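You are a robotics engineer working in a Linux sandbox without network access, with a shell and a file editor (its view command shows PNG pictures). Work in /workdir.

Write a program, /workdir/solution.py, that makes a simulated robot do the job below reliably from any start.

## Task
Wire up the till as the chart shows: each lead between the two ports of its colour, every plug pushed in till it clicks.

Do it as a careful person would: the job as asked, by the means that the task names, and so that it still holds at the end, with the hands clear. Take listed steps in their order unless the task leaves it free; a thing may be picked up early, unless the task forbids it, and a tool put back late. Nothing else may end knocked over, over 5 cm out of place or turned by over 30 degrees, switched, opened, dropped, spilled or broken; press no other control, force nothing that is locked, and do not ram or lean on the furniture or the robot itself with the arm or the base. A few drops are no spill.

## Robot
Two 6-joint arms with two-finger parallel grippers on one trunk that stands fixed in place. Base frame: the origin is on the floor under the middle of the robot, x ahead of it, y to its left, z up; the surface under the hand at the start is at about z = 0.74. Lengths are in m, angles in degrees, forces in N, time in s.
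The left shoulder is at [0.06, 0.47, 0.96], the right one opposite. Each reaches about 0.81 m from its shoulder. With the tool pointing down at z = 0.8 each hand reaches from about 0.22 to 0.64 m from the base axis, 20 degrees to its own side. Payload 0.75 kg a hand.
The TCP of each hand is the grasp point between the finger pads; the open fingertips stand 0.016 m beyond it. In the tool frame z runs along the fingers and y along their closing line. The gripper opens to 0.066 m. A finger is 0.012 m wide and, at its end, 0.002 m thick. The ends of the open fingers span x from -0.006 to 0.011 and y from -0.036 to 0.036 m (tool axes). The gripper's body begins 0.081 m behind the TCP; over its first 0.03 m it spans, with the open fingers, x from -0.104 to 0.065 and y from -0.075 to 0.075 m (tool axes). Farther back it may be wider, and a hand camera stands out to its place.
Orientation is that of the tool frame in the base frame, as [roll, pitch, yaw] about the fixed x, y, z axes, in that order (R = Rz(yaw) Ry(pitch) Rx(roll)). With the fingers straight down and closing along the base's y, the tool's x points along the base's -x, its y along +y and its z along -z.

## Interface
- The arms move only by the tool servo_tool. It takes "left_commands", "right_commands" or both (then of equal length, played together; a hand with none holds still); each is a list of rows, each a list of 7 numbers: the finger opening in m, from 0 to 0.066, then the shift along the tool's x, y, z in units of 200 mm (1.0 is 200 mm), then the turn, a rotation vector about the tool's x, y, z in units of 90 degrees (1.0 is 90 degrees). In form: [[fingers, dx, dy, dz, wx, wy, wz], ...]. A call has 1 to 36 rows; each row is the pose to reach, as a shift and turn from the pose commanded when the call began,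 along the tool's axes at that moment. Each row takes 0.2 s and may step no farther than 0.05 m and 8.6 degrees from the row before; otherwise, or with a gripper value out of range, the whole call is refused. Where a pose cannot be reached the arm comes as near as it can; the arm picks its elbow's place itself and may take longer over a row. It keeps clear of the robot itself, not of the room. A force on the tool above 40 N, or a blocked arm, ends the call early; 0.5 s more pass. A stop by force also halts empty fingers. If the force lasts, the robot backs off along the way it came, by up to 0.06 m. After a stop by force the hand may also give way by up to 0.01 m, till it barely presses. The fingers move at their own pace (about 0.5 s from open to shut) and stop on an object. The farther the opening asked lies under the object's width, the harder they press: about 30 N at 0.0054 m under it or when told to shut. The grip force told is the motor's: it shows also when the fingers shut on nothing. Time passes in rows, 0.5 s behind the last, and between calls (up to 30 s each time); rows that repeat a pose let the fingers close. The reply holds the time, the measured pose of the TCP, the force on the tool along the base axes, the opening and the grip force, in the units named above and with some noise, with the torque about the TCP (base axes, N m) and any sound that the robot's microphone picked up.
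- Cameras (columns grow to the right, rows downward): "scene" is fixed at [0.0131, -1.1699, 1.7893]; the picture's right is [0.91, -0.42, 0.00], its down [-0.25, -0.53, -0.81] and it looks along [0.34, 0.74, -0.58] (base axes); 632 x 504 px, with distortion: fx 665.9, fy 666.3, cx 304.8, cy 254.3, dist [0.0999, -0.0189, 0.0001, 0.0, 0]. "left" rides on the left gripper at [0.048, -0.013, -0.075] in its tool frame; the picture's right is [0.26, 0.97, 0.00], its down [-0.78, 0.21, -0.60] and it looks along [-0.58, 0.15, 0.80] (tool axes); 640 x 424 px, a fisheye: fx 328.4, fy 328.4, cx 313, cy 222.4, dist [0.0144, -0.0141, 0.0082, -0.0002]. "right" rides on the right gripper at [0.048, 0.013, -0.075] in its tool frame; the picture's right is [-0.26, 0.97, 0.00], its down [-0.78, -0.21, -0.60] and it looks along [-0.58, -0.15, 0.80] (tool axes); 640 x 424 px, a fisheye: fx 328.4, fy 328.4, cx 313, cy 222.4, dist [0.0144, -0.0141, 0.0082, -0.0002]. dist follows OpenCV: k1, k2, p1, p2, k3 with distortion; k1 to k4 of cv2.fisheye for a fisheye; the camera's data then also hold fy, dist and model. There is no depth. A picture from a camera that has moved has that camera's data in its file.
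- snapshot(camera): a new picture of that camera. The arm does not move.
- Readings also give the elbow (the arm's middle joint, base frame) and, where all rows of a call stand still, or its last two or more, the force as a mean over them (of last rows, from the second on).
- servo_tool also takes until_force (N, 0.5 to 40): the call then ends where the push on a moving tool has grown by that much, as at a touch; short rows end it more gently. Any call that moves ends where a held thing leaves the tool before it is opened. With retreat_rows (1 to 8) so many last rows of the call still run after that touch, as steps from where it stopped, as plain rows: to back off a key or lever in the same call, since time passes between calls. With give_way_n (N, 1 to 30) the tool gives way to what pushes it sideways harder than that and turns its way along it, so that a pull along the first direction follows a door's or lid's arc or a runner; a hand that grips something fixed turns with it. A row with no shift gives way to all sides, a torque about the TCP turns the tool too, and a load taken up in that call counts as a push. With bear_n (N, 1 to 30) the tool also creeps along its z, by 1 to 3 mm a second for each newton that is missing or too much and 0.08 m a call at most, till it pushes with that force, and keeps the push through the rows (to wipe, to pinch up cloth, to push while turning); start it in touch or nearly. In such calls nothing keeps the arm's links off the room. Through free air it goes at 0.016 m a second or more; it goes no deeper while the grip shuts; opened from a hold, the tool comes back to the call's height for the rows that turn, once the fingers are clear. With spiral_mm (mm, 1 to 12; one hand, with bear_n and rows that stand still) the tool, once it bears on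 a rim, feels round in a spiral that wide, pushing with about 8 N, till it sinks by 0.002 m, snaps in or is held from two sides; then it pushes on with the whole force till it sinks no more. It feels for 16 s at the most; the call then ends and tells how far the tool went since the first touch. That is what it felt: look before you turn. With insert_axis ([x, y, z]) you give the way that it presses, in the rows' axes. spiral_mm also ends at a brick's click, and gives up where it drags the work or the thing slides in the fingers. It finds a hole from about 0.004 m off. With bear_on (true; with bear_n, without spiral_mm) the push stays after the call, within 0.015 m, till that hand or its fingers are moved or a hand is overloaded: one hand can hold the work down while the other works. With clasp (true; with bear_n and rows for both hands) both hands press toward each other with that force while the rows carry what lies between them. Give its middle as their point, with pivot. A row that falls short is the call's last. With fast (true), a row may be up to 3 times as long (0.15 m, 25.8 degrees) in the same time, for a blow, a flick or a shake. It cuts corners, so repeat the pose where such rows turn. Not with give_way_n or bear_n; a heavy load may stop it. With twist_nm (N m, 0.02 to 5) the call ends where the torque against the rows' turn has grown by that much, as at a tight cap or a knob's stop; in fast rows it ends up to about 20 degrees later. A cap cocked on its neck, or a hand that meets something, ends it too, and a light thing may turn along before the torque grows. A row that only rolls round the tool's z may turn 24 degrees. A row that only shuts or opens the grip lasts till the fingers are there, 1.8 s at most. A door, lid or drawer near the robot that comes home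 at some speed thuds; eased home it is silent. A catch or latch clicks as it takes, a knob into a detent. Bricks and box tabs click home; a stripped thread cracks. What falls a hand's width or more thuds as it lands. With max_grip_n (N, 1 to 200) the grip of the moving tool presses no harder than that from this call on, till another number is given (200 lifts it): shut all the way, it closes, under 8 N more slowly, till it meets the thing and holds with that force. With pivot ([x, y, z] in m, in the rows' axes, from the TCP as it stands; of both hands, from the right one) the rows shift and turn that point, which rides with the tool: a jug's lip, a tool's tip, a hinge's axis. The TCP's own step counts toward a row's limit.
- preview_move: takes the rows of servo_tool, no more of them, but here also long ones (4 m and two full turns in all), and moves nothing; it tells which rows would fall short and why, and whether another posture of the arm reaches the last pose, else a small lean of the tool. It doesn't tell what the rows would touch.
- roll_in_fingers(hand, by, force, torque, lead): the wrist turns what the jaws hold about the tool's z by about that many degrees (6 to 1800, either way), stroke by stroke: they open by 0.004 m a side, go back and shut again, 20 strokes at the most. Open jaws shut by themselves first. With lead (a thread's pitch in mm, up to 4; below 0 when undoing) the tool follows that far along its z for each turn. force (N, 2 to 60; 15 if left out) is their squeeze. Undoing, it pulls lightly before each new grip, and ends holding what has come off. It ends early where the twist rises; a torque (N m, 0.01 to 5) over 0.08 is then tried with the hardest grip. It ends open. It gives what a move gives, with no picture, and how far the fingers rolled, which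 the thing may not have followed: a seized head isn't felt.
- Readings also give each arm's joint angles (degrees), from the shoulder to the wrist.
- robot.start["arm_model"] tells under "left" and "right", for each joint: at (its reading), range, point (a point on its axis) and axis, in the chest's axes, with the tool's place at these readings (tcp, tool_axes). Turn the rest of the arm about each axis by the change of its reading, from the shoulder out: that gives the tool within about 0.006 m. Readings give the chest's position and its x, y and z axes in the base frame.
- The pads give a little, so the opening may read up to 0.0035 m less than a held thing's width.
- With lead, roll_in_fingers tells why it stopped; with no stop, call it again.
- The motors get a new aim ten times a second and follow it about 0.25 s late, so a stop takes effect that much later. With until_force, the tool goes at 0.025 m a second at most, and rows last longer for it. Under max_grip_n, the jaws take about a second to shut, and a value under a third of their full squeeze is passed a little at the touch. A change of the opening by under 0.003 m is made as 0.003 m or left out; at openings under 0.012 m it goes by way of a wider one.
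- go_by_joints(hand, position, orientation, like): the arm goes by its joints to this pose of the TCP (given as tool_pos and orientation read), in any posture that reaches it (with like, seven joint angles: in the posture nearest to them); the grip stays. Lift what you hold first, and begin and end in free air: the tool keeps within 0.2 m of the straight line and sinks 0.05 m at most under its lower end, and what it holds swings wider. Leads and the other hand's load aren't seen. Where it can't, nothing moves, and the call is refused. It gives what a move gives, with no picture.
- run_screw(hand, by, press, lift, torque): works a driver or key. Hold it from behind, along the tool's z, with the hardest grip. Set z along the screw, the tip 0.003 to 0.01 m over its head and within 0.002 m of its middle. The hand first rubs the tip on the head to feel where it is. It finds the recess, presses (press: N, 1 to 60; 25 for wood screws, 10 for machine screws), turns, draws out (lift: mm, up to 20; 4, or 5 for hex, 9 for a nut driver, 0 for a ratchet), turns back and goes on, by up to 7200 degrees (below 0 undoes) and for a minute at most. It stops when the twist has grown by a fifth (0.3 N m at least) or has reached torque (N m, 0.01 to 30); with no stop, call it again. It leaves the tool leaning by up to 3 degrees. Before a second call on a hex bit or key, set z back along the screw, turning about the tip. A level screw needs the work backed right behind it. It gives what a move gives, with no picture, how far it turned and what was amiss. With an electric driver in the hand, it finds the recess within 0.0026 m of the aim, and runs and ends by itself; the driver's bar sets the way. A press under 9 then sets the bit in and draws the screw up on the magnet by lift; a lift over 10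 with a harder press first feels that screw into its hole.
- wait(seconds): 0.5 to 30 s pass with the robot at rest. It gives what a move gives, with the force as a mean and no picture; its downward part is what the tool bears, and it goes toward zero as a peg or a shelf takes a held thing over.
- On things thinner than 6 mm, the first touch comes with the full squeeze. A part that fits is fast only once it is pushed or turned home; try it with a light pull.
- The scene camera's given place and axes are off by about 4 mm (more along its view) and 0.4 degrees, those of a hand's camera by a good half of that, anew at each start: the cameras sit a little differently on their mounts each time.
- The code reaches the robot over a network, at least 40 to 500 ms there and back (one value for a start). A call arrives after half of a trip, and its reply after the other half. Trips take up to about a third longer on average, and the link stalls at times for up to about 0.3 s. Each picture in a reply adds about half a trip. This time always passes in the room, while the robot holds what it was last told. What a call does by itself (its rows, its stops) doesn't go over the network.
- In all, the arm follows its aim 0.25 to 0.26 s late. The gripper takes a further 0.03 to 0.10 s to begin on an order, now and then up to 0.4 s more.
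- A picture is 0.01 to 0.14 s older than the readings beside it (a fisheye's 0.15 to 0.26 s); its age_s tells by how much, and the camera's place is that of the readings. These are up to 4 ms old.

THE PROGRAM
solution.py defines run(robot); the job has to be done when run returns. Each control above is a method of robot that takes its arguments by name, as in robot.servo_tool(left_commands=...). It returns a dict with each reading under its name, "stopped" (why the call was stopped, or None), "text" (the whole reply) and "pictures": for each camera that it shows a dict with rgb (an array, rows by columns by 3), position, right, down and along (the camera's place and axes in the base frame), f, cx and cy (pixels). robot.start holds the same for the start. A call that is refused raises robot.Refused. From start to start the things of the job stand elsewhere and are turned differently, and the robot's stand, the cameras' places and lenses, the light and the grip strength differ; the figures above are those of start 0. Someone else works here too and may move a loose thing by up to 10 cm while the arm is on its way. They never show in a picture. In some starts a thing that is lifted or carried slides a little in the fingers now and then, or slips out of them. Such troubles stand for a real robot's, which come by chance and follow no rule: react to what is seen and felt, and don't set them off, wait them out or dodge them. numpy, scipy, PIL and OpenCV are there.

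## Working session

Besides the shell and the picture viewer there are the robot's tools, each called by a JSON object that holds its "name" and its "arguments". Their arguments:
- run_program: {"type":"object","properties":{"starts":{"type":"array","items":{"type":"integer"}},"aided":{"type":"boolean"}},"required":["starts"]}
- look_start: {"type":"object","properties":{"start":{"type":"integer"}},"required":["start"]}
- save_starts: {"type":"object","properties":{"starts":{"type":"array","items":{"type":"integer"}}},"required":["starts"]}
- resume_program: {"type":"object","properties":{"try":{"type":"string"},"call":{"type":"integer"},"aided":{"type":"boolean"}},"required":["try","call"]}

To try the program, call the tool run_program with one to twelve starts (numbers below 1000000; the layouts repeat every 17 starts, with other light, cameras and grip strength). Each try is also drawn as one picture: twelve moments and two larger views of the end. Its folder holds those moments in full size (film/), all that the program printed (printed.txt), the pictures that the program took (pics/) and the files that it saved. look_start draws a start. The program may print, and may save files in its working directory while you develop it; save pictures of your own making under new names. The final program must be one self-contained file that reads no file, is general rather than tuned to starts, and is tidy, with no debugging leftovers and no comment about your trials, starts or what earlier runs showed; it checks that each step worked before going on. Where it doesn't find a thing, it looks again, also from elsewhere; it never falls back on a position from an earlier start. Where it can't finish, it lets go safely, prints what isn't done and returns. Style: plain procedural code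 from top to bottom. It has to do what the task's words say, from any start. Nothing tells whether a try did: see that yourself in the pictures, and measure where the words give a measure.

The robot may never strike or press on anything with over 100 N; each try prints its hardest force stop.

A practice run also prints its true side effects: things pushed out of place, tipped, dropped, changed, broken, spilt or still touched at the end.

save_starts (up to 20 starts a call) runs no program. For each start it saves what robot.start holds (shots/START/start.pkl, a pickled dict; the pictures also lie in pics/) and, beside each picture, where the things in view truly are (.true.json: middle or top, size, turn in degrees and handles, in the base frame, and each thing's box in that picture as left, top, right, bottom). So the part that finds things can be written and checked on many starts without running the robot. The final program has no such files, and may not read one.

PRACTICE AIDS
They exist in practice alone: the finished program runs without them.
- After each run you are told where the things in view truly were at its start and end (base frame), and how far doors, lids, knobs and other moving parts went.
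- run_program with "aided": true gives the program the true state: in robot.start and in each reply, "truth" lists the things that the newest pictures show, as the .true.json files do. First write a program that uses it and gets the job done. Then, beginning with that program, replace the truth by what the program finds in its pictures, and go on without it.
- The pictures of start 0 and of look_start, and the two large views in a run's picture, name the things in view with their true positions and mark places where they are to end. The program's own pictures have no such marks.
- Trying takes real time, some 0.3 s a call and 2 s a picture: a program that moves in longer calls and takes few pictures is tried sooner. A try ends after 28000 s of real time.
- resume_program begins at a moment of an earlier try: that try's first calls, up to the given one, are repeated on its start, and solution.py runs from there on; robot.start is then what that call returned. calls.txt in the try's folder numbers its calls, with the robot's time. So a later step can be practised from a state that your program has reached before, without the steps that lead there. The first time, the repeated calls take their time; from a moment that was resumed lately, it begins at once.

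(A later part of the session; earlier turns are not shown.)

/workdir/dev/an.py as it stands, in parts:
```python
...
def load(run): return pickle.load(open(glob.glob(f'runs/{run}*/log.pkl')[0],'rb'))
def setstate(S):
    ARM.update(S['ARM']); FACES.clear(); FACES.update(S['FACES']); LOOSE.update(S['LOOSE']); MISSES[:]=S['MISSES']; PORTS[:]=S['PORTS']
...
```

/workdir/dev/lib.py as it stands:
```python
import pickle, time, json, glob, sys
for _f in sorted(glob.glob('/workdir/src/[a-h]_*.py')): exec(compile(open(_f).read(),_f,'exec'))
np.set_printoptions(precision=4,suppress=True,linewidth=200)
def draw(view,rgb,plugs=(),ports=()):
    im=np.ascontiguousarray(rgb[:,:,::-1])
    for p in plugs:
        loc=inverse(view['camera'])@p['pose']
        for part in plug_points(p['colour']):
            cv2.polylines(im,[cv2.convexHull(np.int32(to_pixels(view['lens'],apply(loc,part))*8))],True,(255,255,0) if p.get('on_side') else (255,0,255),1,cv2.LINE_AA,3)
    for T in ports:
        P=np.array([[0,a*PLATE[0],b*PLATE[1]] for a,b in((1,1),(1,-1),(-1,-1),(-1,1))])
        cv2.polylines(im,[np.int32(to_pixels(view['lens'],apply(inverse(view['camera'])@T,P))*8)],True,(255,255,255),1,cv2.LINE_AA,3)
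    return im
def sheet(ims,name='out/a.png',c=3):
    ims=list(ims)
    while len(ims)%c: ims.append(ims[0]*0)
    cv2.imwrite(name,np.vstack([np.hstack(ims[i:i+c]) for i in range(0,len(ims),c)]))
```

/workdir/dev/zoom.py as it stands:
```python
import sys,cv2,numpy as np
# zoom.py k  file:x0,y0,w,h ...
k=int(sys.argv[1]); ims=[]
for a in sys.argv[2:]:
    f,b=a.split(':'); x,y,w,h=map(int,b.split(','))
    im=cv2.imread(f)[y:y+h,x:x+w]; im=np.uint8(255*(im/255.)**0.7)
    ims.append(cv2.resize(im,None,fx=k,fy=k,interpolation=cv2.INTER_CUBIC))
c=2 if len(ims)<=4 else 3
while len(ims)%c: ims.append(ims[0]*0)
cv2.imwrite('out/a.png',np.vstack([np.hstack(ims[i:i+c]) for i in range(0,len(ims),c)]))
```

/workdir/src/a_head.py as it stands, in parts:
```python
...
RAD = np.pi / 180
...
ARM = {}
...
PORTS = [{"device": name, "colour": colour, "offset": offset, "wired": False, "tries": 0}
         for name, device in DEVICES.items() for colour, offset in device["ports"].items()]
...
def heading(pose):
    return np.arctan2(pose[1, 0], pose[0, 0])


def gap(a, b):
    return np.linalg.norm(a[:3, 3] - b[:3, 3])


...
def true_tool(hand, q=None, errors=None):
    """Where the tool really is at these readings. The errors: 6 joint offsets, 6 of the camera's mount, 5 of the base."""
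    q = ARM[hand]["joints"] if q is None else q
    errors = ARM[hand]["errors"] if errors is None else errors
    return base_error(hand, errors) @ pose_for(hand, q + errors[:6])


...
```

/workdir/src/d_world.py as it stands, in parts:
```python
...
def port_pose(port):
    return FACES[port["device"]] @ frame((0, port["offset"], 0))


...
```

```bash
cd /workdir && cat > dev/t27.py <<'E'
exec(open('dev/an.py').read())
for run in sys.argv[1:]:
    L=load(run)
    for i,d in enumerate(L[:-1]):
        if d.get('heard'): print('   ',run,i,d['heard'])
        if d['call']!='snapshot': continue
        (h,p),=d['pictures'].items(); setstate(L[i+1]['state']); ld=ARM[h]['load']
        if not ld: continue
        Q=true_tool(h)@ld['pose']; c=ld['colour']
        T=[t for t in d['truth'] if t['name']==c+' plug']
        if not T: continue
        t=min(T,key=lambda t:np.linalg.norm(t['centre']-Q[:3,3]))
        e=Rotation.from_matrix(Q[:3,:3]).as_euler('xyz',degrees=True)
        port=min([p for p in PORTS if p['colour']==c],key=lambda p:gap(port_pose(p),Q))
        dv=[u for u in d['truth'] if port['device'] in u['name']]
        print(run,i,h,c,(Q[:3,3]*1000).round(1),e.round(1),'| truth',t['centre'],t['yaw']+90,t['tilt'],{k:v for k,v in t.items() if k not in('name','centre','yaw','tilt','size','box')},'|',port['device'],(port_pose(port)[:3,3]*1000).round(1),round(heading(port_pose(port))/RAD,1),[(u['centre'],u['yaw']+90) for u in dv])
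E
python dev/t27.py 013; python dev/t27.py 012 | head -90
```

```text
013 36 right green [323.   10.2 802.2] [ -0.2   0.5 116.1] | truth [0.32, 0.013, 0.802] 116.0 90 {'foot_top_z': [0.796, 0.809]} | till [ 521.6 -156.8  785.3] 0.0 [([0.619, -0.083, 0.868], 0.0)]
013 39 right green [ 459.7 -155.7  788.5] [-0.4 -3.8  0.3] | truth [0.457, -0.153, 0.788] 1.0 93 {'foot_top_z': [0.78, 0.796]} | till [ 520.  -156.7  786.8] 0.5 [([0.619, -0.083, 0.868], 0.0)]
013 41 right green [ 471.7 -156.6  788.6] [ 0.1 -0.4  0.9] | truth [0.469, -0.153, 0.788] 1.0 89 {'foot_top_z': [0.781, 0.795]} | till [ 519.4 -156.8  787.3] 0.4 [([0.619, -0.083, 0.868], 0.0)]
013 61 right green [ 456.  -156.3  793.7] [0.3 0.5 0.3] | truth [0.453, -0.153, 0.793] 1.0 89 {'foot_top_z': [0.786, 0.8]} | till [ 519.6 -156.7  787.2] 0.7 [([0.619, -0.083, 0.868], 0.0)]
013 63 right green [ 471.7 -156.2  789.4] [0.1 0.  0.8] | truth [0.469, -0.153, 0.789] 1.0 89 {'foot_top_z': [0.782, 0.796]} | till [ 520.4 -156.9  787.2] 0.4 [([0.619, -0.083, 0.868], 0.0)]
013 83 right green [ 457.  -156.3  794.7] [0.1 0.3 0.7] | truth [0.454, -0.153, 0.794] 1.0 89 {'foot_top_z': [0.787, 0.801]} | till [ 519.8 -156.7  787.2] 0.5 [([0.619, -0.083, 0.868], 0.0)]
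013 85 right green [ 471.7 -157.2  790.7] [-0.5  1.  -0.1] | truth [0.469, -0.154, 0.79] 0.0 89 {'foot_top_z': [0.783, 0.797]} | till [ 519.1 -156.7  787.7] 1.0 [([0.619, -0.083, 0.868], 0.0)]
013 105 right green [ 457.4 -156.4  793.4] [0.9 2.  1.4] | truth [0.454, -0.153, 0.793] 1.0 87 {'foot_top_z': [0.785, 0.801]} | till [ 519.7 -156.9  787.2] 0.5 [([0.619, -0.083, 0.868], 0.0)]
013 107 right green [ 471.1 -157.6  787.9] [-0.2  0.8  0.2] | truth [0.468, -0.155, 0.787] 0.0 89 {'foot_top_z': [0.78, 0.794]} | till [ 520.5 -156.8  787.1] 0.8 [([0.619, -0.083, 0.868], 0.0)]
013 142 right green [432.6 -39.5 800. ] [-0.2  0.6 34. ] | truth [0.43, -0.037, 0.8] 34.0 90 {'foot_top_z': [0.793, 0.806]} | till [ 520.5 -156.8  787.1] 0.8 [([0.619, -0.083, 0.868], 0.0)]
013 145 right green [ 451.8 -251.9  791.2] [  1.1  -0.9 -25.3] | truth [0.449, -0.248, 0.791] -25.0 90 {'foot_top_z': [0.784, 0.798]} | scale [ 509.3 -280.1  784.5] -25.0 [([0.572, -0.367, 0.788], -25.0)]
013 147 right green [ 466.6 -259.9  785.6] [  0.1   0.4 -25.3] | truth [0.464, -0.256, 0.785] -25.0 90 {'foot_top_z': [0.778, 0.791]} | scale [ 510.3 -280.9  784.4] -24.6 [([0.572, -0.367, 0.788], -25.0)]
013 168 right green [ 453.2 -254.   791.9] [  0.6  -5.4 -24.6] | truth [0.451, -0.25, 0.791] -24.0 95 {'foot_top_z': [0.782, 0.8]} | scale [ 514.5 -283.5  782.3] -23.7 [([0.572, -0.367, 0.788], -25.0)]
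013 170 right green [ 470.7 -263.3  783.9] [  0.2  -0.7 -23.9] | truth [0.468, -0.26, 0.783] -23.0 90 {'foot_top_z': [0.776, 0.79]} | scale [ 508.7 -280.1  784.9] -24.5 [([0.572, -0.367, 0.788], -25.0)]
013 187 right green [ 449.9 -255.6  792.1] [ -0.1  -4.5 -24.8] | truth [0.447, -0.252, 0.792] -24.0 94 {'foot_top_z': [0.783, 0.8]} | scale [ 508.4 -279.4  785.3] -25.0 [([0.572, -0.367, 0.788], -25.0)]
013 189 right green [ 465.8 -259.2  788.6] [ -0.6  -0.5 -24. ] | truth [0.463, -0.256, 0.788] -24.0 90 {'foot_top_z': [0.781, 0.794]} | scale [ 508.7 -280.   784.9] -25.2 [([0.572, -0.367, 0.788], -25.0)]
013 207 right green [ 452.3 -252.4  790.5] [  0.7  -0.5 -25. ] | truth [0.45, -0.249, 0.79] -25.0 90 {'foot_top_z': [0.783, 0.797]} | scale [ 508.4 -279.3  785.1] -25.5 [([0.572, -0.367, 0.788], -25.0)]
013 209 right green [ 464.7 -259.1  785.5] [  0.2  -0.2 -25.7] | truth [0.462, -0.255, 0.785] -25.0 89 {'foot_top_z': [0.778, 0.792]} | scale [ 507.6 -279.2  785.6] -25.3 [([0.572, -0.367, 0.788], -25.0)]
013 243 left red [391.1 192.4 801.1] [  0.1  -1.6 -95.8] | truth [0.387, 0.196, 0.801] 264.0 90 {'foot_top_z': [0.795, 0.808]} | printer [496.4 149.1 785.3] 0.6 [([0.582, 0.152, 0.807], 0.0)]
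013 247 left red [432.4 148.  789.2] [ 0.6 -1.8  0.6] | truth [0.427, 0.149, 0.79] 0.0 89 {'foot_top_z': [0.783, 0.797]} | printer [494.3 149.5 786.1] -0.3 [([0.582, 0.152, 0.807], 0.0)]
013 249 left red [444.6 150.7 787.6] [ 0.3 -0.3 -0.3] | truth [0.439, 0.151, 0.788] -1.0 87 {'foot_top_z': [0.78, 0.796]} | printer [494.2 149.4 786.6] -0.6 [([0.582, 0.152, 0.807], 0.0)]
012 35 left yellow [409.8  99.7 797.6] [   0.5   -0.  -106.3] | truth [0.406, 0.101, 0.797] 254.0 90 {'foot_top_z': [0.791, 0.804]} | printer [495.1 199.6 785.3] 0.6 [([0.582, 0.152, 0.807], 0.0)]
012 38 left yellow [434.4 198.3 787.3] [-0.8 -0.4 -0.1] | truth [0.433, 0.2, 0.786] 0.0 89 {'foot_top_z': [0.779, 0.794]} | printer [493.4 199.5 786.6] 0.1 [([0.582, 0.152, 0.807], 0.0)]
012 40 left yellow [449.1 200.2 788.4] [ 0.3 -0.1 -0.4] | truth [0.448, 0.202, 0.787] 0.0 89 {'foot_top_z': [0.78, 0.795]} | printer [495.9 199.9 785.3] -0.2 [([0.582, 0.152, 0.807], 0.0)]
    012 59 snap
012 73 left yellow [453.1  84.1 800.4] [  21.4   -1.4 -106.9] | truth [0.449, 0.086, 0.801] 253.0 90 {'foot_top_z': [0.791, 0.81]} | printer [495.9 199.9 785.3] -0.2 [([0.582, 0.152, 0.807], 0.0)]
012 76 left yellow [436.7 297.9 787.7] [-0.3 -1.2 -2.2] | truth [0.435, 0.299, 0.788] -2.0 88 {'foot_top_z': [0.78, 0.795]} | cash drawer [496.9 297.4 786.5] -1.6 [([0.638, 0.382, 0.785], -1.0)]
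012 78 left yellow [449.9 297.2 788. ] [-0.5  0.3 -1.6] | truth [0.448, 0.299, 0.787] -2.0 87 {'foot_top_z': [0.779, 0.795]} | cash drawer [497.  297.4 786.8] -1.4 [([0.638, 0.382, 0.785], -1.0)]
012 179 right green [318.3   8.1 792.9] [  0.8   1.3 116.7] | truth [0.316, 0.011, 0.793] 117.0 89 {'foot_top_z': [0.786, 0.8]} | till [ 521.4 -156.1  785.3] 0.2 [([0.619, -0.083, 0.868], 0.0)]
012 183 right green [ 459.2 -253.   786.3] [ -0.6  -0.7 -25.7] | truth [0.456, -0.25, 0.786] -25.0 90 {'foot_top_z': [0.779, 0.792]} | scale [ 507.8 -278.9  785.5] -25.8 [([0.572, -0.367, 0.788], -25.0)]
012 185 right green [ 470.2 -260.2  785.9] [ -0.4   1.  -25.9] | truth [0.468, -0.257, 0.785] -26.0 89 {'foot_top_z': [0.778, 0.792]} | scale [ 505.8 -277.5  786.5] -24.7 [([0.572, -0.367, 0.788], -25.0)]
012 202 right green [ 455.3 -254.   788. ] [  0.2  -0.5 -24.7] | truth [0.453, -0.251, 0.787] -24.0 90 {'foot_top_z': [0.781, 0.794]} | scale [ 508.3 -279.4  785.2] -24.9 [([0.572, -0.367, 0.788], -25.0)]
012 204 right green [ 471.1 -260.6  786. ] [  0.3   1.1 -24.7] | truth [0.469, -0.257, 0.785] -24.0 89 {'foot_top_z': [0.778, 0.792]} | scale [ 507.5 -278.5  785.8] -24.2 [([0.572, -0.367, 0.788], -25.0)]
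012 219 right green [ 456.3 -255.4  788. ] [  0.4  -0.8 -24.6] | truth [0.454, -0.252, 0.787] -24.0 90 {'foot_top_z': [0.781, 0.794]} | scale [ 508.2 -279.1  785.4] -24.9 [([0.572, -0.367, 0.788], -25.0)]
012 221 right green [ 470.9 -260.7  786.9] [  0.1   0.8 -24.9] | truth [0.468, -0.258, 0.786] -25.0 89 {'foot_top_z': [0.779, 0.793]} | scale [ 505.9 -277.6  786.5] -24.7 [([0.572, -0.367, 0.788], -25.0)]
012 234 right green [ 455.2 -253.4  786.9] [  0.3   3.6 -25.2] | truth [0.453, -0.25, 0.786] -25.0 86 {'foot_top_z': [0.778, 0.794]} | scale [ 508.7 -279.5  784.8] -24.5 [([0.572, -0.367, 0.788], -25.0)]
012 236 right green [ 472.5 -260.9  785.2] [  0.5   0.6 -24.4] | truth [0.47, -0.258, 0.784] -24.0 90 {'foot_top_z': [0.777, 0.791]} | scale [ 508.3 -279.5  785.3] -23.6 [([0.572, -0.367, 0.788], -25.0)]
012 286 right green [ 372.  -271.7  799. ] [ -0.1  -0.7 -82.4] | truth [0.37, -0.267, 0.799] -82.0 90 {'foot_top_z': [0.793, 0.806]} | scale [ 521.4 -285.2  785.3] -23.6 [([0.585, -0.378, 0.788], -27.0)]
012 289 right green [ 463.8 -157.1  787.5] [-0.1  0.5 -0.3] | truth [0.461, -0.154, 0.786] 0.0 89 {'foot_top_z': [0.779, 0.793]} | till [ 518.7 -156.3  787.5] 0.7 [([0.619, -0.083, 0.868], 0.0)]
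012 291 right green [ 477.2 -157.2  787.7] [-0.4  0.4  0.4] | truth [0.475, -0.155, 0.786] 0.0 89 {'foot_top_z': [0.779, 0.793]} | till [ 518.8 -156.3  787.5] 1.1 [([0.619, -0.083, 0.868], 0.0)]
012 306 right green [ 462.3 -159.   788.1] [0.  2.4 0.9] | truth [0.46, -0.156, 0.787] 1.0 86 {'foot_top_z': [0.779, 0.795]} | till [ 518.7 -156.4  787.7] 0.9 [([0.619, -0.083, 0.868], 0.0)]
012 308 right green [ 477.7 -157.7  788.4] [ 0.2 -0.   0.8] | truth [0.475, -0.155, 0.787] 1.0 89 {'foot_top_z': [0.78, 0.794]} | till [ 518.5 -156.2  787.7] 1.8 [([0.619, -0.083, 0.868], 0.0)]
012 325 right green [ 462.  -159.3  791.3] [-0.4 -2.5  1.7] | truth [0.459, -0.157, 0.79] 2.0 92 {'foot_top_z': [0.783, 0.798]} | till [ 520.4 -156.4  786.6] 1.2 [([0.619, -0.083, 0.868], 0.0)]
012 327 right green [ 478.7 -157.9  789.7] [ 0.2 -0.2  0.9] | truth [0.476, -0.155, 0.789] 1.0 90 {'foot_top_z': [0.782, 0.795]} | till [ 518.8 -156.4  787.6] 1.3 [([0.619, -0.083, 0.868], 0.0)]
012 343 right green [ 463.4 -158.3  789.7] [0.1 2.3 1.4] | truth [0.461, -0.156, 0.789] 1.0 87 {'foot_top_z': [0.781, 0.797]} | till [ 518.6 -156.3  787.7] 0.8 [([0.619, -0.083, 0.868], 0.0)]
012 345 right green [ 478.6 -156.4  789.1] [-0.1 -1.   0.9] | truth [0.476, -0.154, 0.788] 1.0 89 {'foot_top_z': [0.781, 0.795]} | till [ 518.8 -156.3  787.5] 1.2 [([0.619, -0.083, 0.868], 0.0)]
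012 377 right green [431.5 -41.  795.6] [-0.4 -3.  45.9] | truth [0.429, -0.038, 0.795] 46.0 93 {'foot_top_z': [0.788, 0.803]} | till [ 518.8 -156.3  787.5] 1.2 [([0.619, -0.083, 0.868], 0.0)]
012 380 right green [ 470.5 -260.4  787.3] [  0.4   0.5 -22.4] | truth [0.468, -0.257, 0.786] -22.0 89 {'foot_top_z': [0.779, 0.794]} | scale [ 525.1 -287.3  785.3] -26.6 [([0.585, -0.378, 0.788], -27.0)]
012 382 right green [ 489.8 -266.6  788.1] [  0.    0.3 -26.7] | truth [0.487, -0.263, 0.787] -27.0 89 {'foot_top_z': [0.78, 0.794]} | scale [ 524.1 -286.7  785.9] -27.0 [([0.585, -0.378, 0.788], -27.0)]
012 426 right green [ 494.2 -272.4  789.3] [  0.4  -0.5 -26.9] | truth [0.492, -0.269, 0.789] -27.0 90 {'foot_top_z': [0.782, 0.795]} | scale [ 533.  -304.3  783.6] -27.1 [([0.593, -0.392, 0.788], -26.0)]
012 428 right green [ 496.1 -285.8  783.8] [  0.2   0.1 -27.2] | truth [0.493, -0.283, 0.783] -27.0 89 {'foot_top_z': [0.776, 0.789]} | scale [ 528.6 -301.9  786.2] -25.4 [([0.593, -0.392, 0.788], -26.0)]
012 446 right green [ 478.8 -277.2  791.6] [  0.5  -0.2 -25.6] | truth [0.476, -0.274, 0.791] -26.0 89 {'foot_top_z': [0.784, 0.798]} | scale [ 531.1 -303.5  785. ] -25.6 [([0.593, -0.392, 0.788], -26.0)]
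012 448 right green [ 494.8 -284.5  789.6] [  0.4   0.6 -26. ] | truth [0.492, -0.281, 0.789] -26.0 89 {'foot_top_z': [0.782, 0.796]} | scale [ 530.6 -303.2  785.2] -25.3 [([0.593, -0.392, 0.788], -26.0)]
    012 472 snap
012 488 right green [294.2 -20.6 796.2] [  0.1   0.7 114.5] | truth [0.292, -0.018, 0.796] 114.0 90 {'foot_top_z': [0.79, 0.803]} | till [ 518.8 -156.3  787.5] 1.2 [([0.619, -0.083, 0.868], 0.0)]
012 491 right green [ 463.2 -156.   789.5] [-0.4 -0.9  1.2] | truth [0.46, -0.153, 0.789] 1.0 90 {'foot_top_z': [0.782, 0.795]} | till [ 518.7 -156.2  787.3] 0.7 [([0.619, -0.083, 0.868], 0.0)]
012 493 right green [ 477.9 -154.4  788.3] [-0.   0.7  0.3] | truth [0.475, -0.152, 0.788] 1.0 89 {'foot_top_z': [0.78, 0.795]} | till [ 519.5 -156.3  787.3] 1.2 [([0.619, -0.083, 0.868], 0.0)]
012 510 right green [ 464.2 -157.6  791.3] [ 0.4 -0.5  1.4] | truth [0.462, -0.155, 0.79] 2.0 90 {'foot_top_z': [0.784, 0.797]} | till [ 519.3 -156.3  787.1] 0.8 [([0.619, -0.083, 0.868], 0.0)]
012 512 right green [ 479.6 -157.2  790. ] [ 0.2 -0.3  0.7] | truth [0.477, -0.154, 0.789] 1.0 89 {'foot_top_z': [0.782, 0.796]} | till [ 519.5 -156.3  787.5] 1.2 [([0.619, -0.083, 0.868], 0.0)]
    012 537 snap
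012 552 left red [390.1 193.4 798.6] [ -0.3  -1.4 -95.3] | truth [0.387, 0.197, 0.799] 264.0 90 {'foot_top_z': [0.793, 0.806]} | printer [495.7 149.9 785.3] -0.2 [([0.582, 0.152, 0.807], 0.0)]
012 556 left red [440.  151.8 783.5] [ 0.9 -3.4 -0.9] | truth [0.434, 0.153, 0.785] -1.0 88 {'foot_top_z': [0.777, 0.792]} | printer [493.6 149.8 786.4] -0.6 [([0.582, 0.152, 0.807], 0.0)]
012 558 left red [448.6 150.3 787.1] [-0.7  3.9 -0.3] | truth [0.445, 0.152, 0.787] -1.0 84 {'foot_top_z': [0.778, 0.796]} | printer [493.8 149.3 786.6] -0.3 [([0.582, 0.152, 0.807], 0.0)]
012 589 left red [450.3 150.1 787.9] [ 0.4 -1.7  0. ] | truth [0.446, 0.151, 0.788] -1.0 90 {'foot_top_z': [0.782, 0.795]} | printer [499.5 154.9 786.1] -0.4 [([0.587, 0.155, 0.807], -1.0)]
012 591 left red [458.  156.  785.4] [0.7 1.2 0.1] | truth [0.453, 0.157, 0.786] -1.0 88 {'foot_top_z': [0.779, 0.794]} | printer [497.9 154.6 786.7] -2.3 [([0.587, 0.155, 0.807], -1.0)]
012 624 left red [455.2 157.6 791. ] [-0.3  4.1 -1.6] | truth [0.451, 0.159, 0.792] -3.0 87 {'foot_top_z': [0.784, 0.8]} | printer [503.9 157.4 787.2] -3.7 [([0.594, 0.156, 0.807], -3.0)]
012 626 left red [461.3 160.8 790.5] [ 0.9 -9.6 -4.4] | truth [0.457, 0.162, 0.79] -5.0 91 {'foot_top_z': [0.783, 0.797]} | printer [505.1 157.7 786.4] -4.4 [([0.594, 0.156, 0.807], -3.0)]
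012 639 left red [447.5 162.9 787.9] [-1.1  6.5 -4.5] | truth [0.444, 0.164, 0.788] -5.0 81 {'foot_top_z': [0.778, 0.798]} | printer [505.4 157.6 786.6] -3.4 [([0.594, 0.156, 0.807], -3.0)]
012 641 left red [463.3 161.2 786.4] [ 0.1 -2.4 -3.4] | truth [0.459, 0.162, 0.786] -4.0 91 {'foot_top_z': [0.779, 0.793]} | printer [505.  157.6 786.8] -4.6 [([0.594, 0.156, 0.807], -3.0)]
012 780 left red [411.5 118.7 796.1] [  0.1  -0.7 -42.2] | truth [0.408, 0.121, 0.797] -42.0 89 {'foot_top_z': [0.79, 0.803]} | printer [518.2 156.6 786.8] -4.6 [([0.586, 0.158, 0.807], -5.0)]
012 783 left red [460.9 163.5 785.6] [ 0.8  2.6 -3.9] | truth [0.457, 0.165, 0.786] -5.0 88 {'foot_top_z': [0.778, 0.793]} | printer [518.2 156.6 786.8] -4.6 [([0.586, 0.158, 0.807], -5.0)]
012 801 left red [433.  199.6 800.4] [ 0.1 -2.4 -7.9] | truth [0.429, 0.201, 0.801] -8.0 90 {'foot_top_z': [0.794, 0.808]} | printer [518.2 156.6 786.8] -4.6 [([0.586, 0.158, 0.807], -5.0)]
012 804 left red [461.4 163.3 786.8] [ 0.8  0.  -4.6] | truth [0.456, 0.164, 0.788] -5.0 88 {'foot_top_z': [0.78, 0.795]} | printer [518.2 156.6 786.8] -4.6 [([0.586, 0.158, 0.807], -5.0)]
012 820 left red [433.9 135.7 798.9] [ 0.5 -3.3 -9.6] | truth [0.429, 0.137, 0.8] -10.0 90 {'foot_top_z': [0.793, 0.806]} | printer [518.2 156.6 786.8] -4.6 [([0.586, 0.158, 0.807], -5.0)]
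012 823 left red [460.8 161.5 790.5] [ 0.5 -5.6 -5.2] | truth [0.456, 0.163, 0.79] -5.0 87 {'foot_top_z': [0.782, 0.798]} | printer [518.2 156.6 786.8] -4.6 [([0.586, 0.158, 0.807], -5.0)]
012 839 left red [430.8 198.6 800.8] [-0.1 -2.1 -0.8] | truth [0.426, 0.2, 0.801] -2.0 90 {'foot_top_z': [0.795, 0.808]} | printer [518.2 156.6 786.8] -4.6 [([0.586, 0.158, 0.807], -5.0)]
012 842 left red [462.2 161.7 788.5] [ 0.4 -5.4 -5.6] | truth [0.457, 0.163, 0.789] -6.0 88 {'foot_top_z': [0.781, 0.796]} | printer [518.2 156.6 786.8] -4.6 [([0.586, 0.158, 0.807], -5.0)]
012 901 right blue [ 305.3 -102.6  798.6] [-0.7  0.9 87.4] | truth [0.303, -0.1, 0.799] 88.0 90 {'foot_top_z': [0.792, 0.805]} | till [518.7 -16.3 787.5] 1.2 [([0.619, -0.083, 0.868], 0.0)]
012 904 right blue [462.8 -18.7 787.3] [-0.4 -0.7  1.2] | truth [0.46, -0.016, 0.787] 2.0 90 {'foot_top_z': [0.78, 0.794]} | till [521.4 -16.7 785.8] 2.0 [([0.619, -0.083, 0.868], 0.0)]
012 906 right blue [480.  -18.5 784.2] [ 0.2 -0.3  2.1] | truth [0.477, -0.016, 0.783] 2.0 89 {'foot_top_z': [0.776, 0.79]} | till [519.1 -16.5 786.8] 2.3 [([0.619, -0.083, 0.868], 0.0)]
012 916 right blue [463.9 -17.3 791.7] [ 0.6 -0.4  2.4] | truth [0.461, -0.015, 0.791] 3.0 89 {'foot_top_z': [0.784, 0.798]} | till [517.8 -16.3 787.1] 2.1 [([0.619, -0.083, 0.868], 0.0)]
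012 918 right blue [477.7 -16.5 790.4] [ 0.2 -0.4  2.1] | truth [0.474, -0.014, 0.79] 2.0 88 {'foot_top_z': [0.782, 0.797]} | till [517.1 -16.1 787.8] 2.9 [([0.619, -0.083, 0.868], 0.0)]
012 953 right blue [375.9  18.2 800.7] [-0.4 -0.3 69.9] | truth [0.372, 0.02, 0.801] 71.0 90 {'foot_top_z': [0.794, 0.807]} | till [517.1 -16.1 787.8] 2.9 [([0.619, -0.083, 0.868], 0.0)]
012 956 right blue [462.6 -16.9 795.3] [ 0.8 -5.4  4. ] | truth [0.459, -0.014, 0.795] 4.0 90 {'foot_top_z': [0.788, 0.801]} | till [516.  -15.9 787.7] 2.9 [([0.619, -0.083, 0.868], 0.0)]
012 958 right blue [475.9 -15.8 794.1] [ 0.6 -1.2  3.1] | truth [0.472, -0.013, 0.793] 3.0 84 {'foot_top_z': [0.784, 0.802]} | till [517.8 -16.2 787.6] 1.3 [([0.619, -0.083, 0.868], 0.0)]
012 992 right blue [423.5   7.5 802.7] [-0.5 -5.2 46. ] | truth [0.42, 0.009, 0.803] 47.0 94 {'foot_top_z': [0.795, 0.811]} | till [517.8 -16.2 787.6] 1.3 [([0.619, -0.083, 0.868], 0.0)]
012 995 right blue [463.  -17.1 792. ] [ 0.5 -0.   1.2] | truth [0.459, -0.014, 0.792] 2.0 89 {'foot_top_z': [0.785, 0.799]} | till [518.  -16.  787.3] 1.1 [([0.619, -0.083, 0.868], 0.0)]
012 997 right blue [478.  -15.2 791.1] [ 0.6 -2.6  1.2] | truth [0.474, -0.012, 0.791] 2.0 89 {'foot_top_z': [0.784, 0.798]} | till [516.3 -15.8 788.3] 2.5 [([0.619, -0.083, 0.868], 0.0)]
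012 1033 right blue [421.3 -25.9 802.1] [-0.1 -1.4 30.6] | truth [0.418, -0.024, 0.802] 31.0 90 {'foot_top_z': [0.795, 0.808]} | till [516.3 -15.8 788.3] 2.5 [([0.619, -0.083, 0.868], 0.0)]
012 1036 right blue [460.9 -16.  793.9] [0.4 0.6 2.5] | truth [0.458, -0.013, 0.793] 3.0 89 {'foot_top_z': [0.786, 0.801]} | till [517.6 -16.2 787.4] 2.6 [([0.619, -0.083, 0.868], 0.0)]
012 1038 right blue [477.6 -16.4 791.1] [ 0.1 -0.7  2.4] | truth [0.475, -0.014, 0.79] 3.0 89 {'foot_top_z': [0.784, 0.797]} | till [517.5 -16.1 787.4] 2.5 [([0.619, -0.083, 0.868], 0.0)]
012 1051 right blue [463.  -17.9 795.1] [0.8 0.  2.9] | truth [0.46, -0.015, 0.795] 3.0 89 {'foot_top_z': [0.787, 0.802]} | till [517.1 -16.  787.5] 2.9 [([0.619, -0.083, 0.868], 0.0)]
012 1053 right blue [476.9 -17.9 794.2] [ 0.  -0.4  2.6] | truth [0.474, -0.015, 0.793] 3.0 89 {'foot_top_z': [0.786, 0.8]} | till [518.6 -16.  786.8] 2.6 [([0.619, -0.083, 0.868], 0.0)]
    012 1075 snap
012 1110 left red [431.7 138.2 798.4] [ 0.  -1.3 -3.8] | truth [0.428, 0.14, 0.798] -4.0 89 {'foot_top_z': [0.792, 0.805]} | printer [518.2 156.6 786.8] -4.6 [([0.586, 0.158, 0.807], -5.0)]
012 1113 left red [460.6 163.1 784.7] [ 0.1  0.9 -4.4] | truth [0.456, 0.164, 0.785] -5.0 88 {'foot_top_z': [0.778, 0.793]} | printer [518.2 156.6 786.8] -4.6 [([0.586, 0.158, 0.807], -5.0)]
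012 1131 left red [411.1 200.8 797.9] [ 0.3 -2.7 -0.2] | truth [0.406, 0.202, 0.799] -1.0 90 {'foot_top_z': [0.792, 0.806]} | printer [518.2 156.6 786.8] -4.6 [([0.586, 0.158, 0.807], -5.0)]
012 1134 left red [460.  162.5 787.2] [-0.2  3.6 -4.3] | truth [0.456, 0.164, 0.788] -5.0 87 {'foot_top_z': [0.78, 0.796]} | printer [518.2 156.6 786.8] -4.6 [([0.586, 0.158, 0.807], -5.0)]
012 1151 right blue [240.7 -69.6 798.6] [ -0.3  -0.5 128.5] | truth [0.239, -0.068, 0.799] 129.0 90 {'foot_top_z': [0.792, 0.806]} | till [520.7 -15.9 786.8] 2.6 [([0.619, -0.083, 0.868], 0.0)]
012 1215 left blue [297.6  50.2 795.2] [-0.2 -2.1 62.3] | truth [0.295, 0.052, 0.795] 62.0 91 {'foot_top_z': [0.788, 0.802]} | printer [514.3 106.7 786.8] -4.6 [([0.586, 0.158, 0.807], -5.0)]
012 1218 left blue [459.3 111.5 786.9] [ 0.8 -3.7 -3.9] | truth [0.455, 0.113, 0.787] -4.0 91 {'foot_top_z': [0.78, 0.794]} | printer [514.3 106.7 786.8] -4.6 [([0.586, 0.158, 0.807], -5.0)]
012 1278 left red [412.3  99.  796.8] [  0.2  -1.2 -18.1] | truth [0.408, 0.101, 0.797] -18.0 89 {'foot_top_z': [0.791, 0.804]} | printer [518.2 156.6 786.8] -4.6 [([0.586, 0.158, 0.807], -5.0)]
012 1281 left red [460.3 162.1 785.8] [ 0.5  3.4 -3.8] | truth [0.456, 0.163, 0.786] -5.0 87 {'foot_top_z': [0.779, 0.794]} | printer [518.2 156.6 786.8] -4.6 [([0.586, 0.158, 0.807], -5.0)]
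012 1299 left blue [332.  254.  801.1] [-0.4  0.8 49.8] | truth [0.329, 0.255, 0.801] 50.0 88 {'foot_top_z': [0.794, 0.809]} | printer [514.3 106.7 786.8] -4.6 [([0.586, 0.158, 0.807], -5.0)]
012 1302 left blue [458.7 111.1 786.2] [ 1.2 -9.8 -4.9] | truth [0.454, 0.112, 0.785] -4.0 89 {'foot_top_z': [0.778, 0.793]} | printer [514.3 106.7 786.8] -4.6 [([0.586, 0.158, 0.807], -5.0)]
012 1366 left red [368.2 221.9 799.3] [-0.2 -2.1 19.2] | truth [0.364, 0.223, 0.8] 19.0 90 {'foot_top_z': [0.793, 0.806]} | printer [518.2 156.6 786.8] -4.6 [([0.586, 0.158, 0.807], -5.0)]
012 1369 left red [462.4 163.3 785.3] [ 1.3 -1.1 -4.9] | truth [0.457, 0.164, 0.787] -5.0 88 {'foot_top_z': [0.779, 0.794]} | printer [518.2 156.6 786.8] -4.6 [([0.586, 0.158, 0.807], -5.0)]
012 1387 left blue [411.3 156.8 800.8] [-0.4 -1.2  7.7] | truth [0.407, 0.158, 0.8] 8.0 90 {'foot_top_z': [0.794, 0.807]} | printer [514.3 106.7 786.8] -4.6 [([0.586, 0.158, 0.807], -5.0)]
012 1390 left blue [458.9 111.4 787.5] [ 0.2 -7.8 -5.1] | truth [0.454, 0.113, 0.787] -5.0 88 {'foot_top_z': [0.78, 0.794]} | printer [514.3 106.7 786.8] -4.6 [([0.586, 0.158, 0.807], -5.0)]
012 1452 left blue [416.8 161.9 797.8] [-0.1 -1.6 14.1] | truth [0.413, 0.163, 0.798] 14.0 89 {'foot_top_z': [0.791, 0.805]} | printer [514.3 106.7 786.8] -4.6 [([0.586, 0.158, 0.807], -5.0)]
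012 1455 left blue [459.1 111.9 787.5] [  1.3 -11.8  -5.7] | truth [0.454, 0.113, 0.786] -5.0 88 {'foot_top_z': [0.779, 0.794]} | printer [514.3 106.7 786.8] -4.6 [([0.586, 0.158, 0.807], -5.0)]
```

```bash
cd /workdir && ls runs/013_start0/pics | grep png | tr '\n' ' '; P=runs/013_start0/pics; python dev/zoom.py 4 $P/053_right.png:240,100,160,130 $P/055_right.png:240,100,160,130 $P/175_right.png:240,100,160,130 $P/177_right.png:240,100,160,130 $P/285_left.png:240,100,160,130 $P/287_left.png:240,100,160,130
```

```text
000_left.png 000_right.png 000_scene.png 004_right.png 006_right.png 009_right.png 012_right.png 015_right.png 017_right.png 022_left.png 024_left.png 027_left.png 030_left.png 033_left.png 035_left.png 040_right.png 042_right.png 049_right.png 053_right.png 055_right.png 079_right.png 082_right.png 105_right.png 107_right.png 130_right.png 132_right.png 160_right.png 162_right.png 165_right.png 171_right.png 175_right.png 177_right.png 200_right.png 202_right.png 220_right.png 223_right.png 242_right.png 244_right.png 270_right.png 273_left.png 276_left.png 281_left.png 285_left.png 287_left.png 319_left.png 
```

View /workdir/out/a.png

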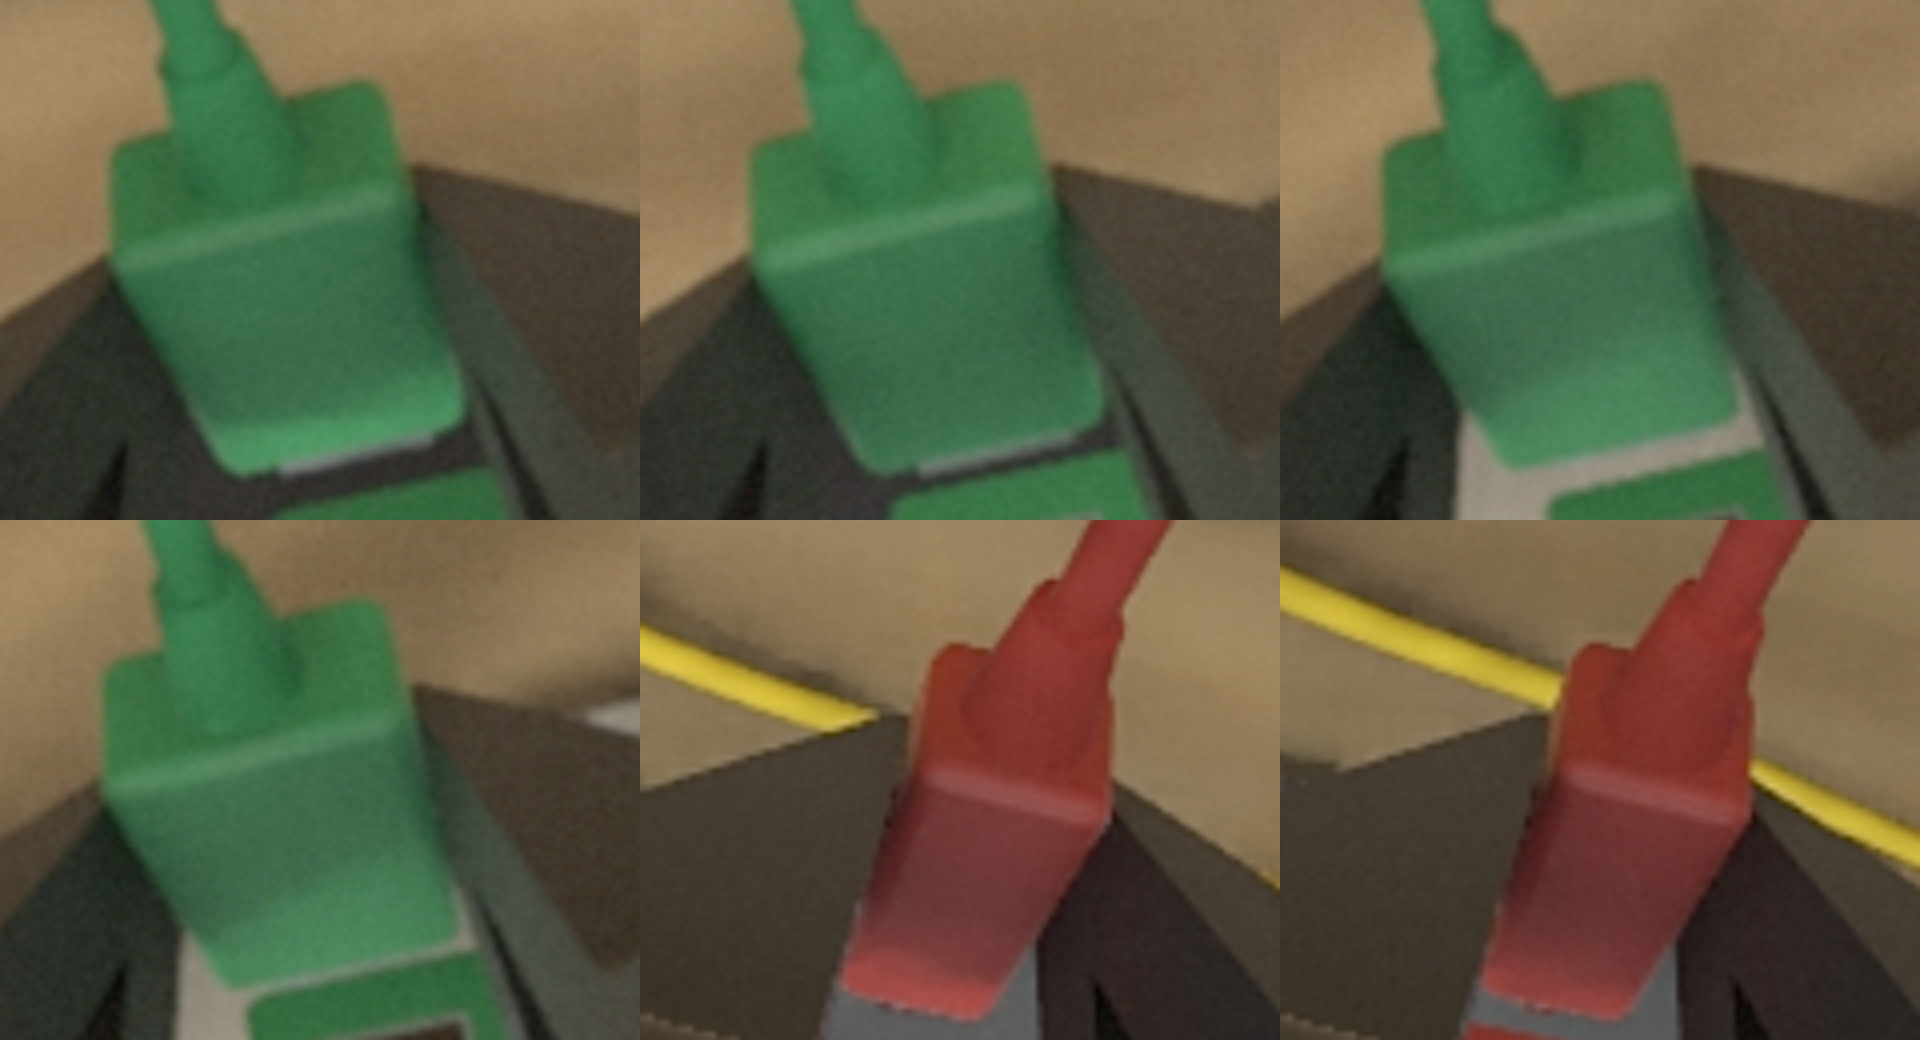

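```bash
cd /workdir && P=runs/013_start0/pics; python dev/zoom.py 4 $P/053_right.png:260,190,160,130 $P/055_right.png:260,190,160,130 $P/175_right.png:260,190,160,130 $P/177_right.png:260,190,160,130 $P/285_left.png:220,190,160,130 $P/287_left.png:220,190,160,130
```

```text
(no output)
```

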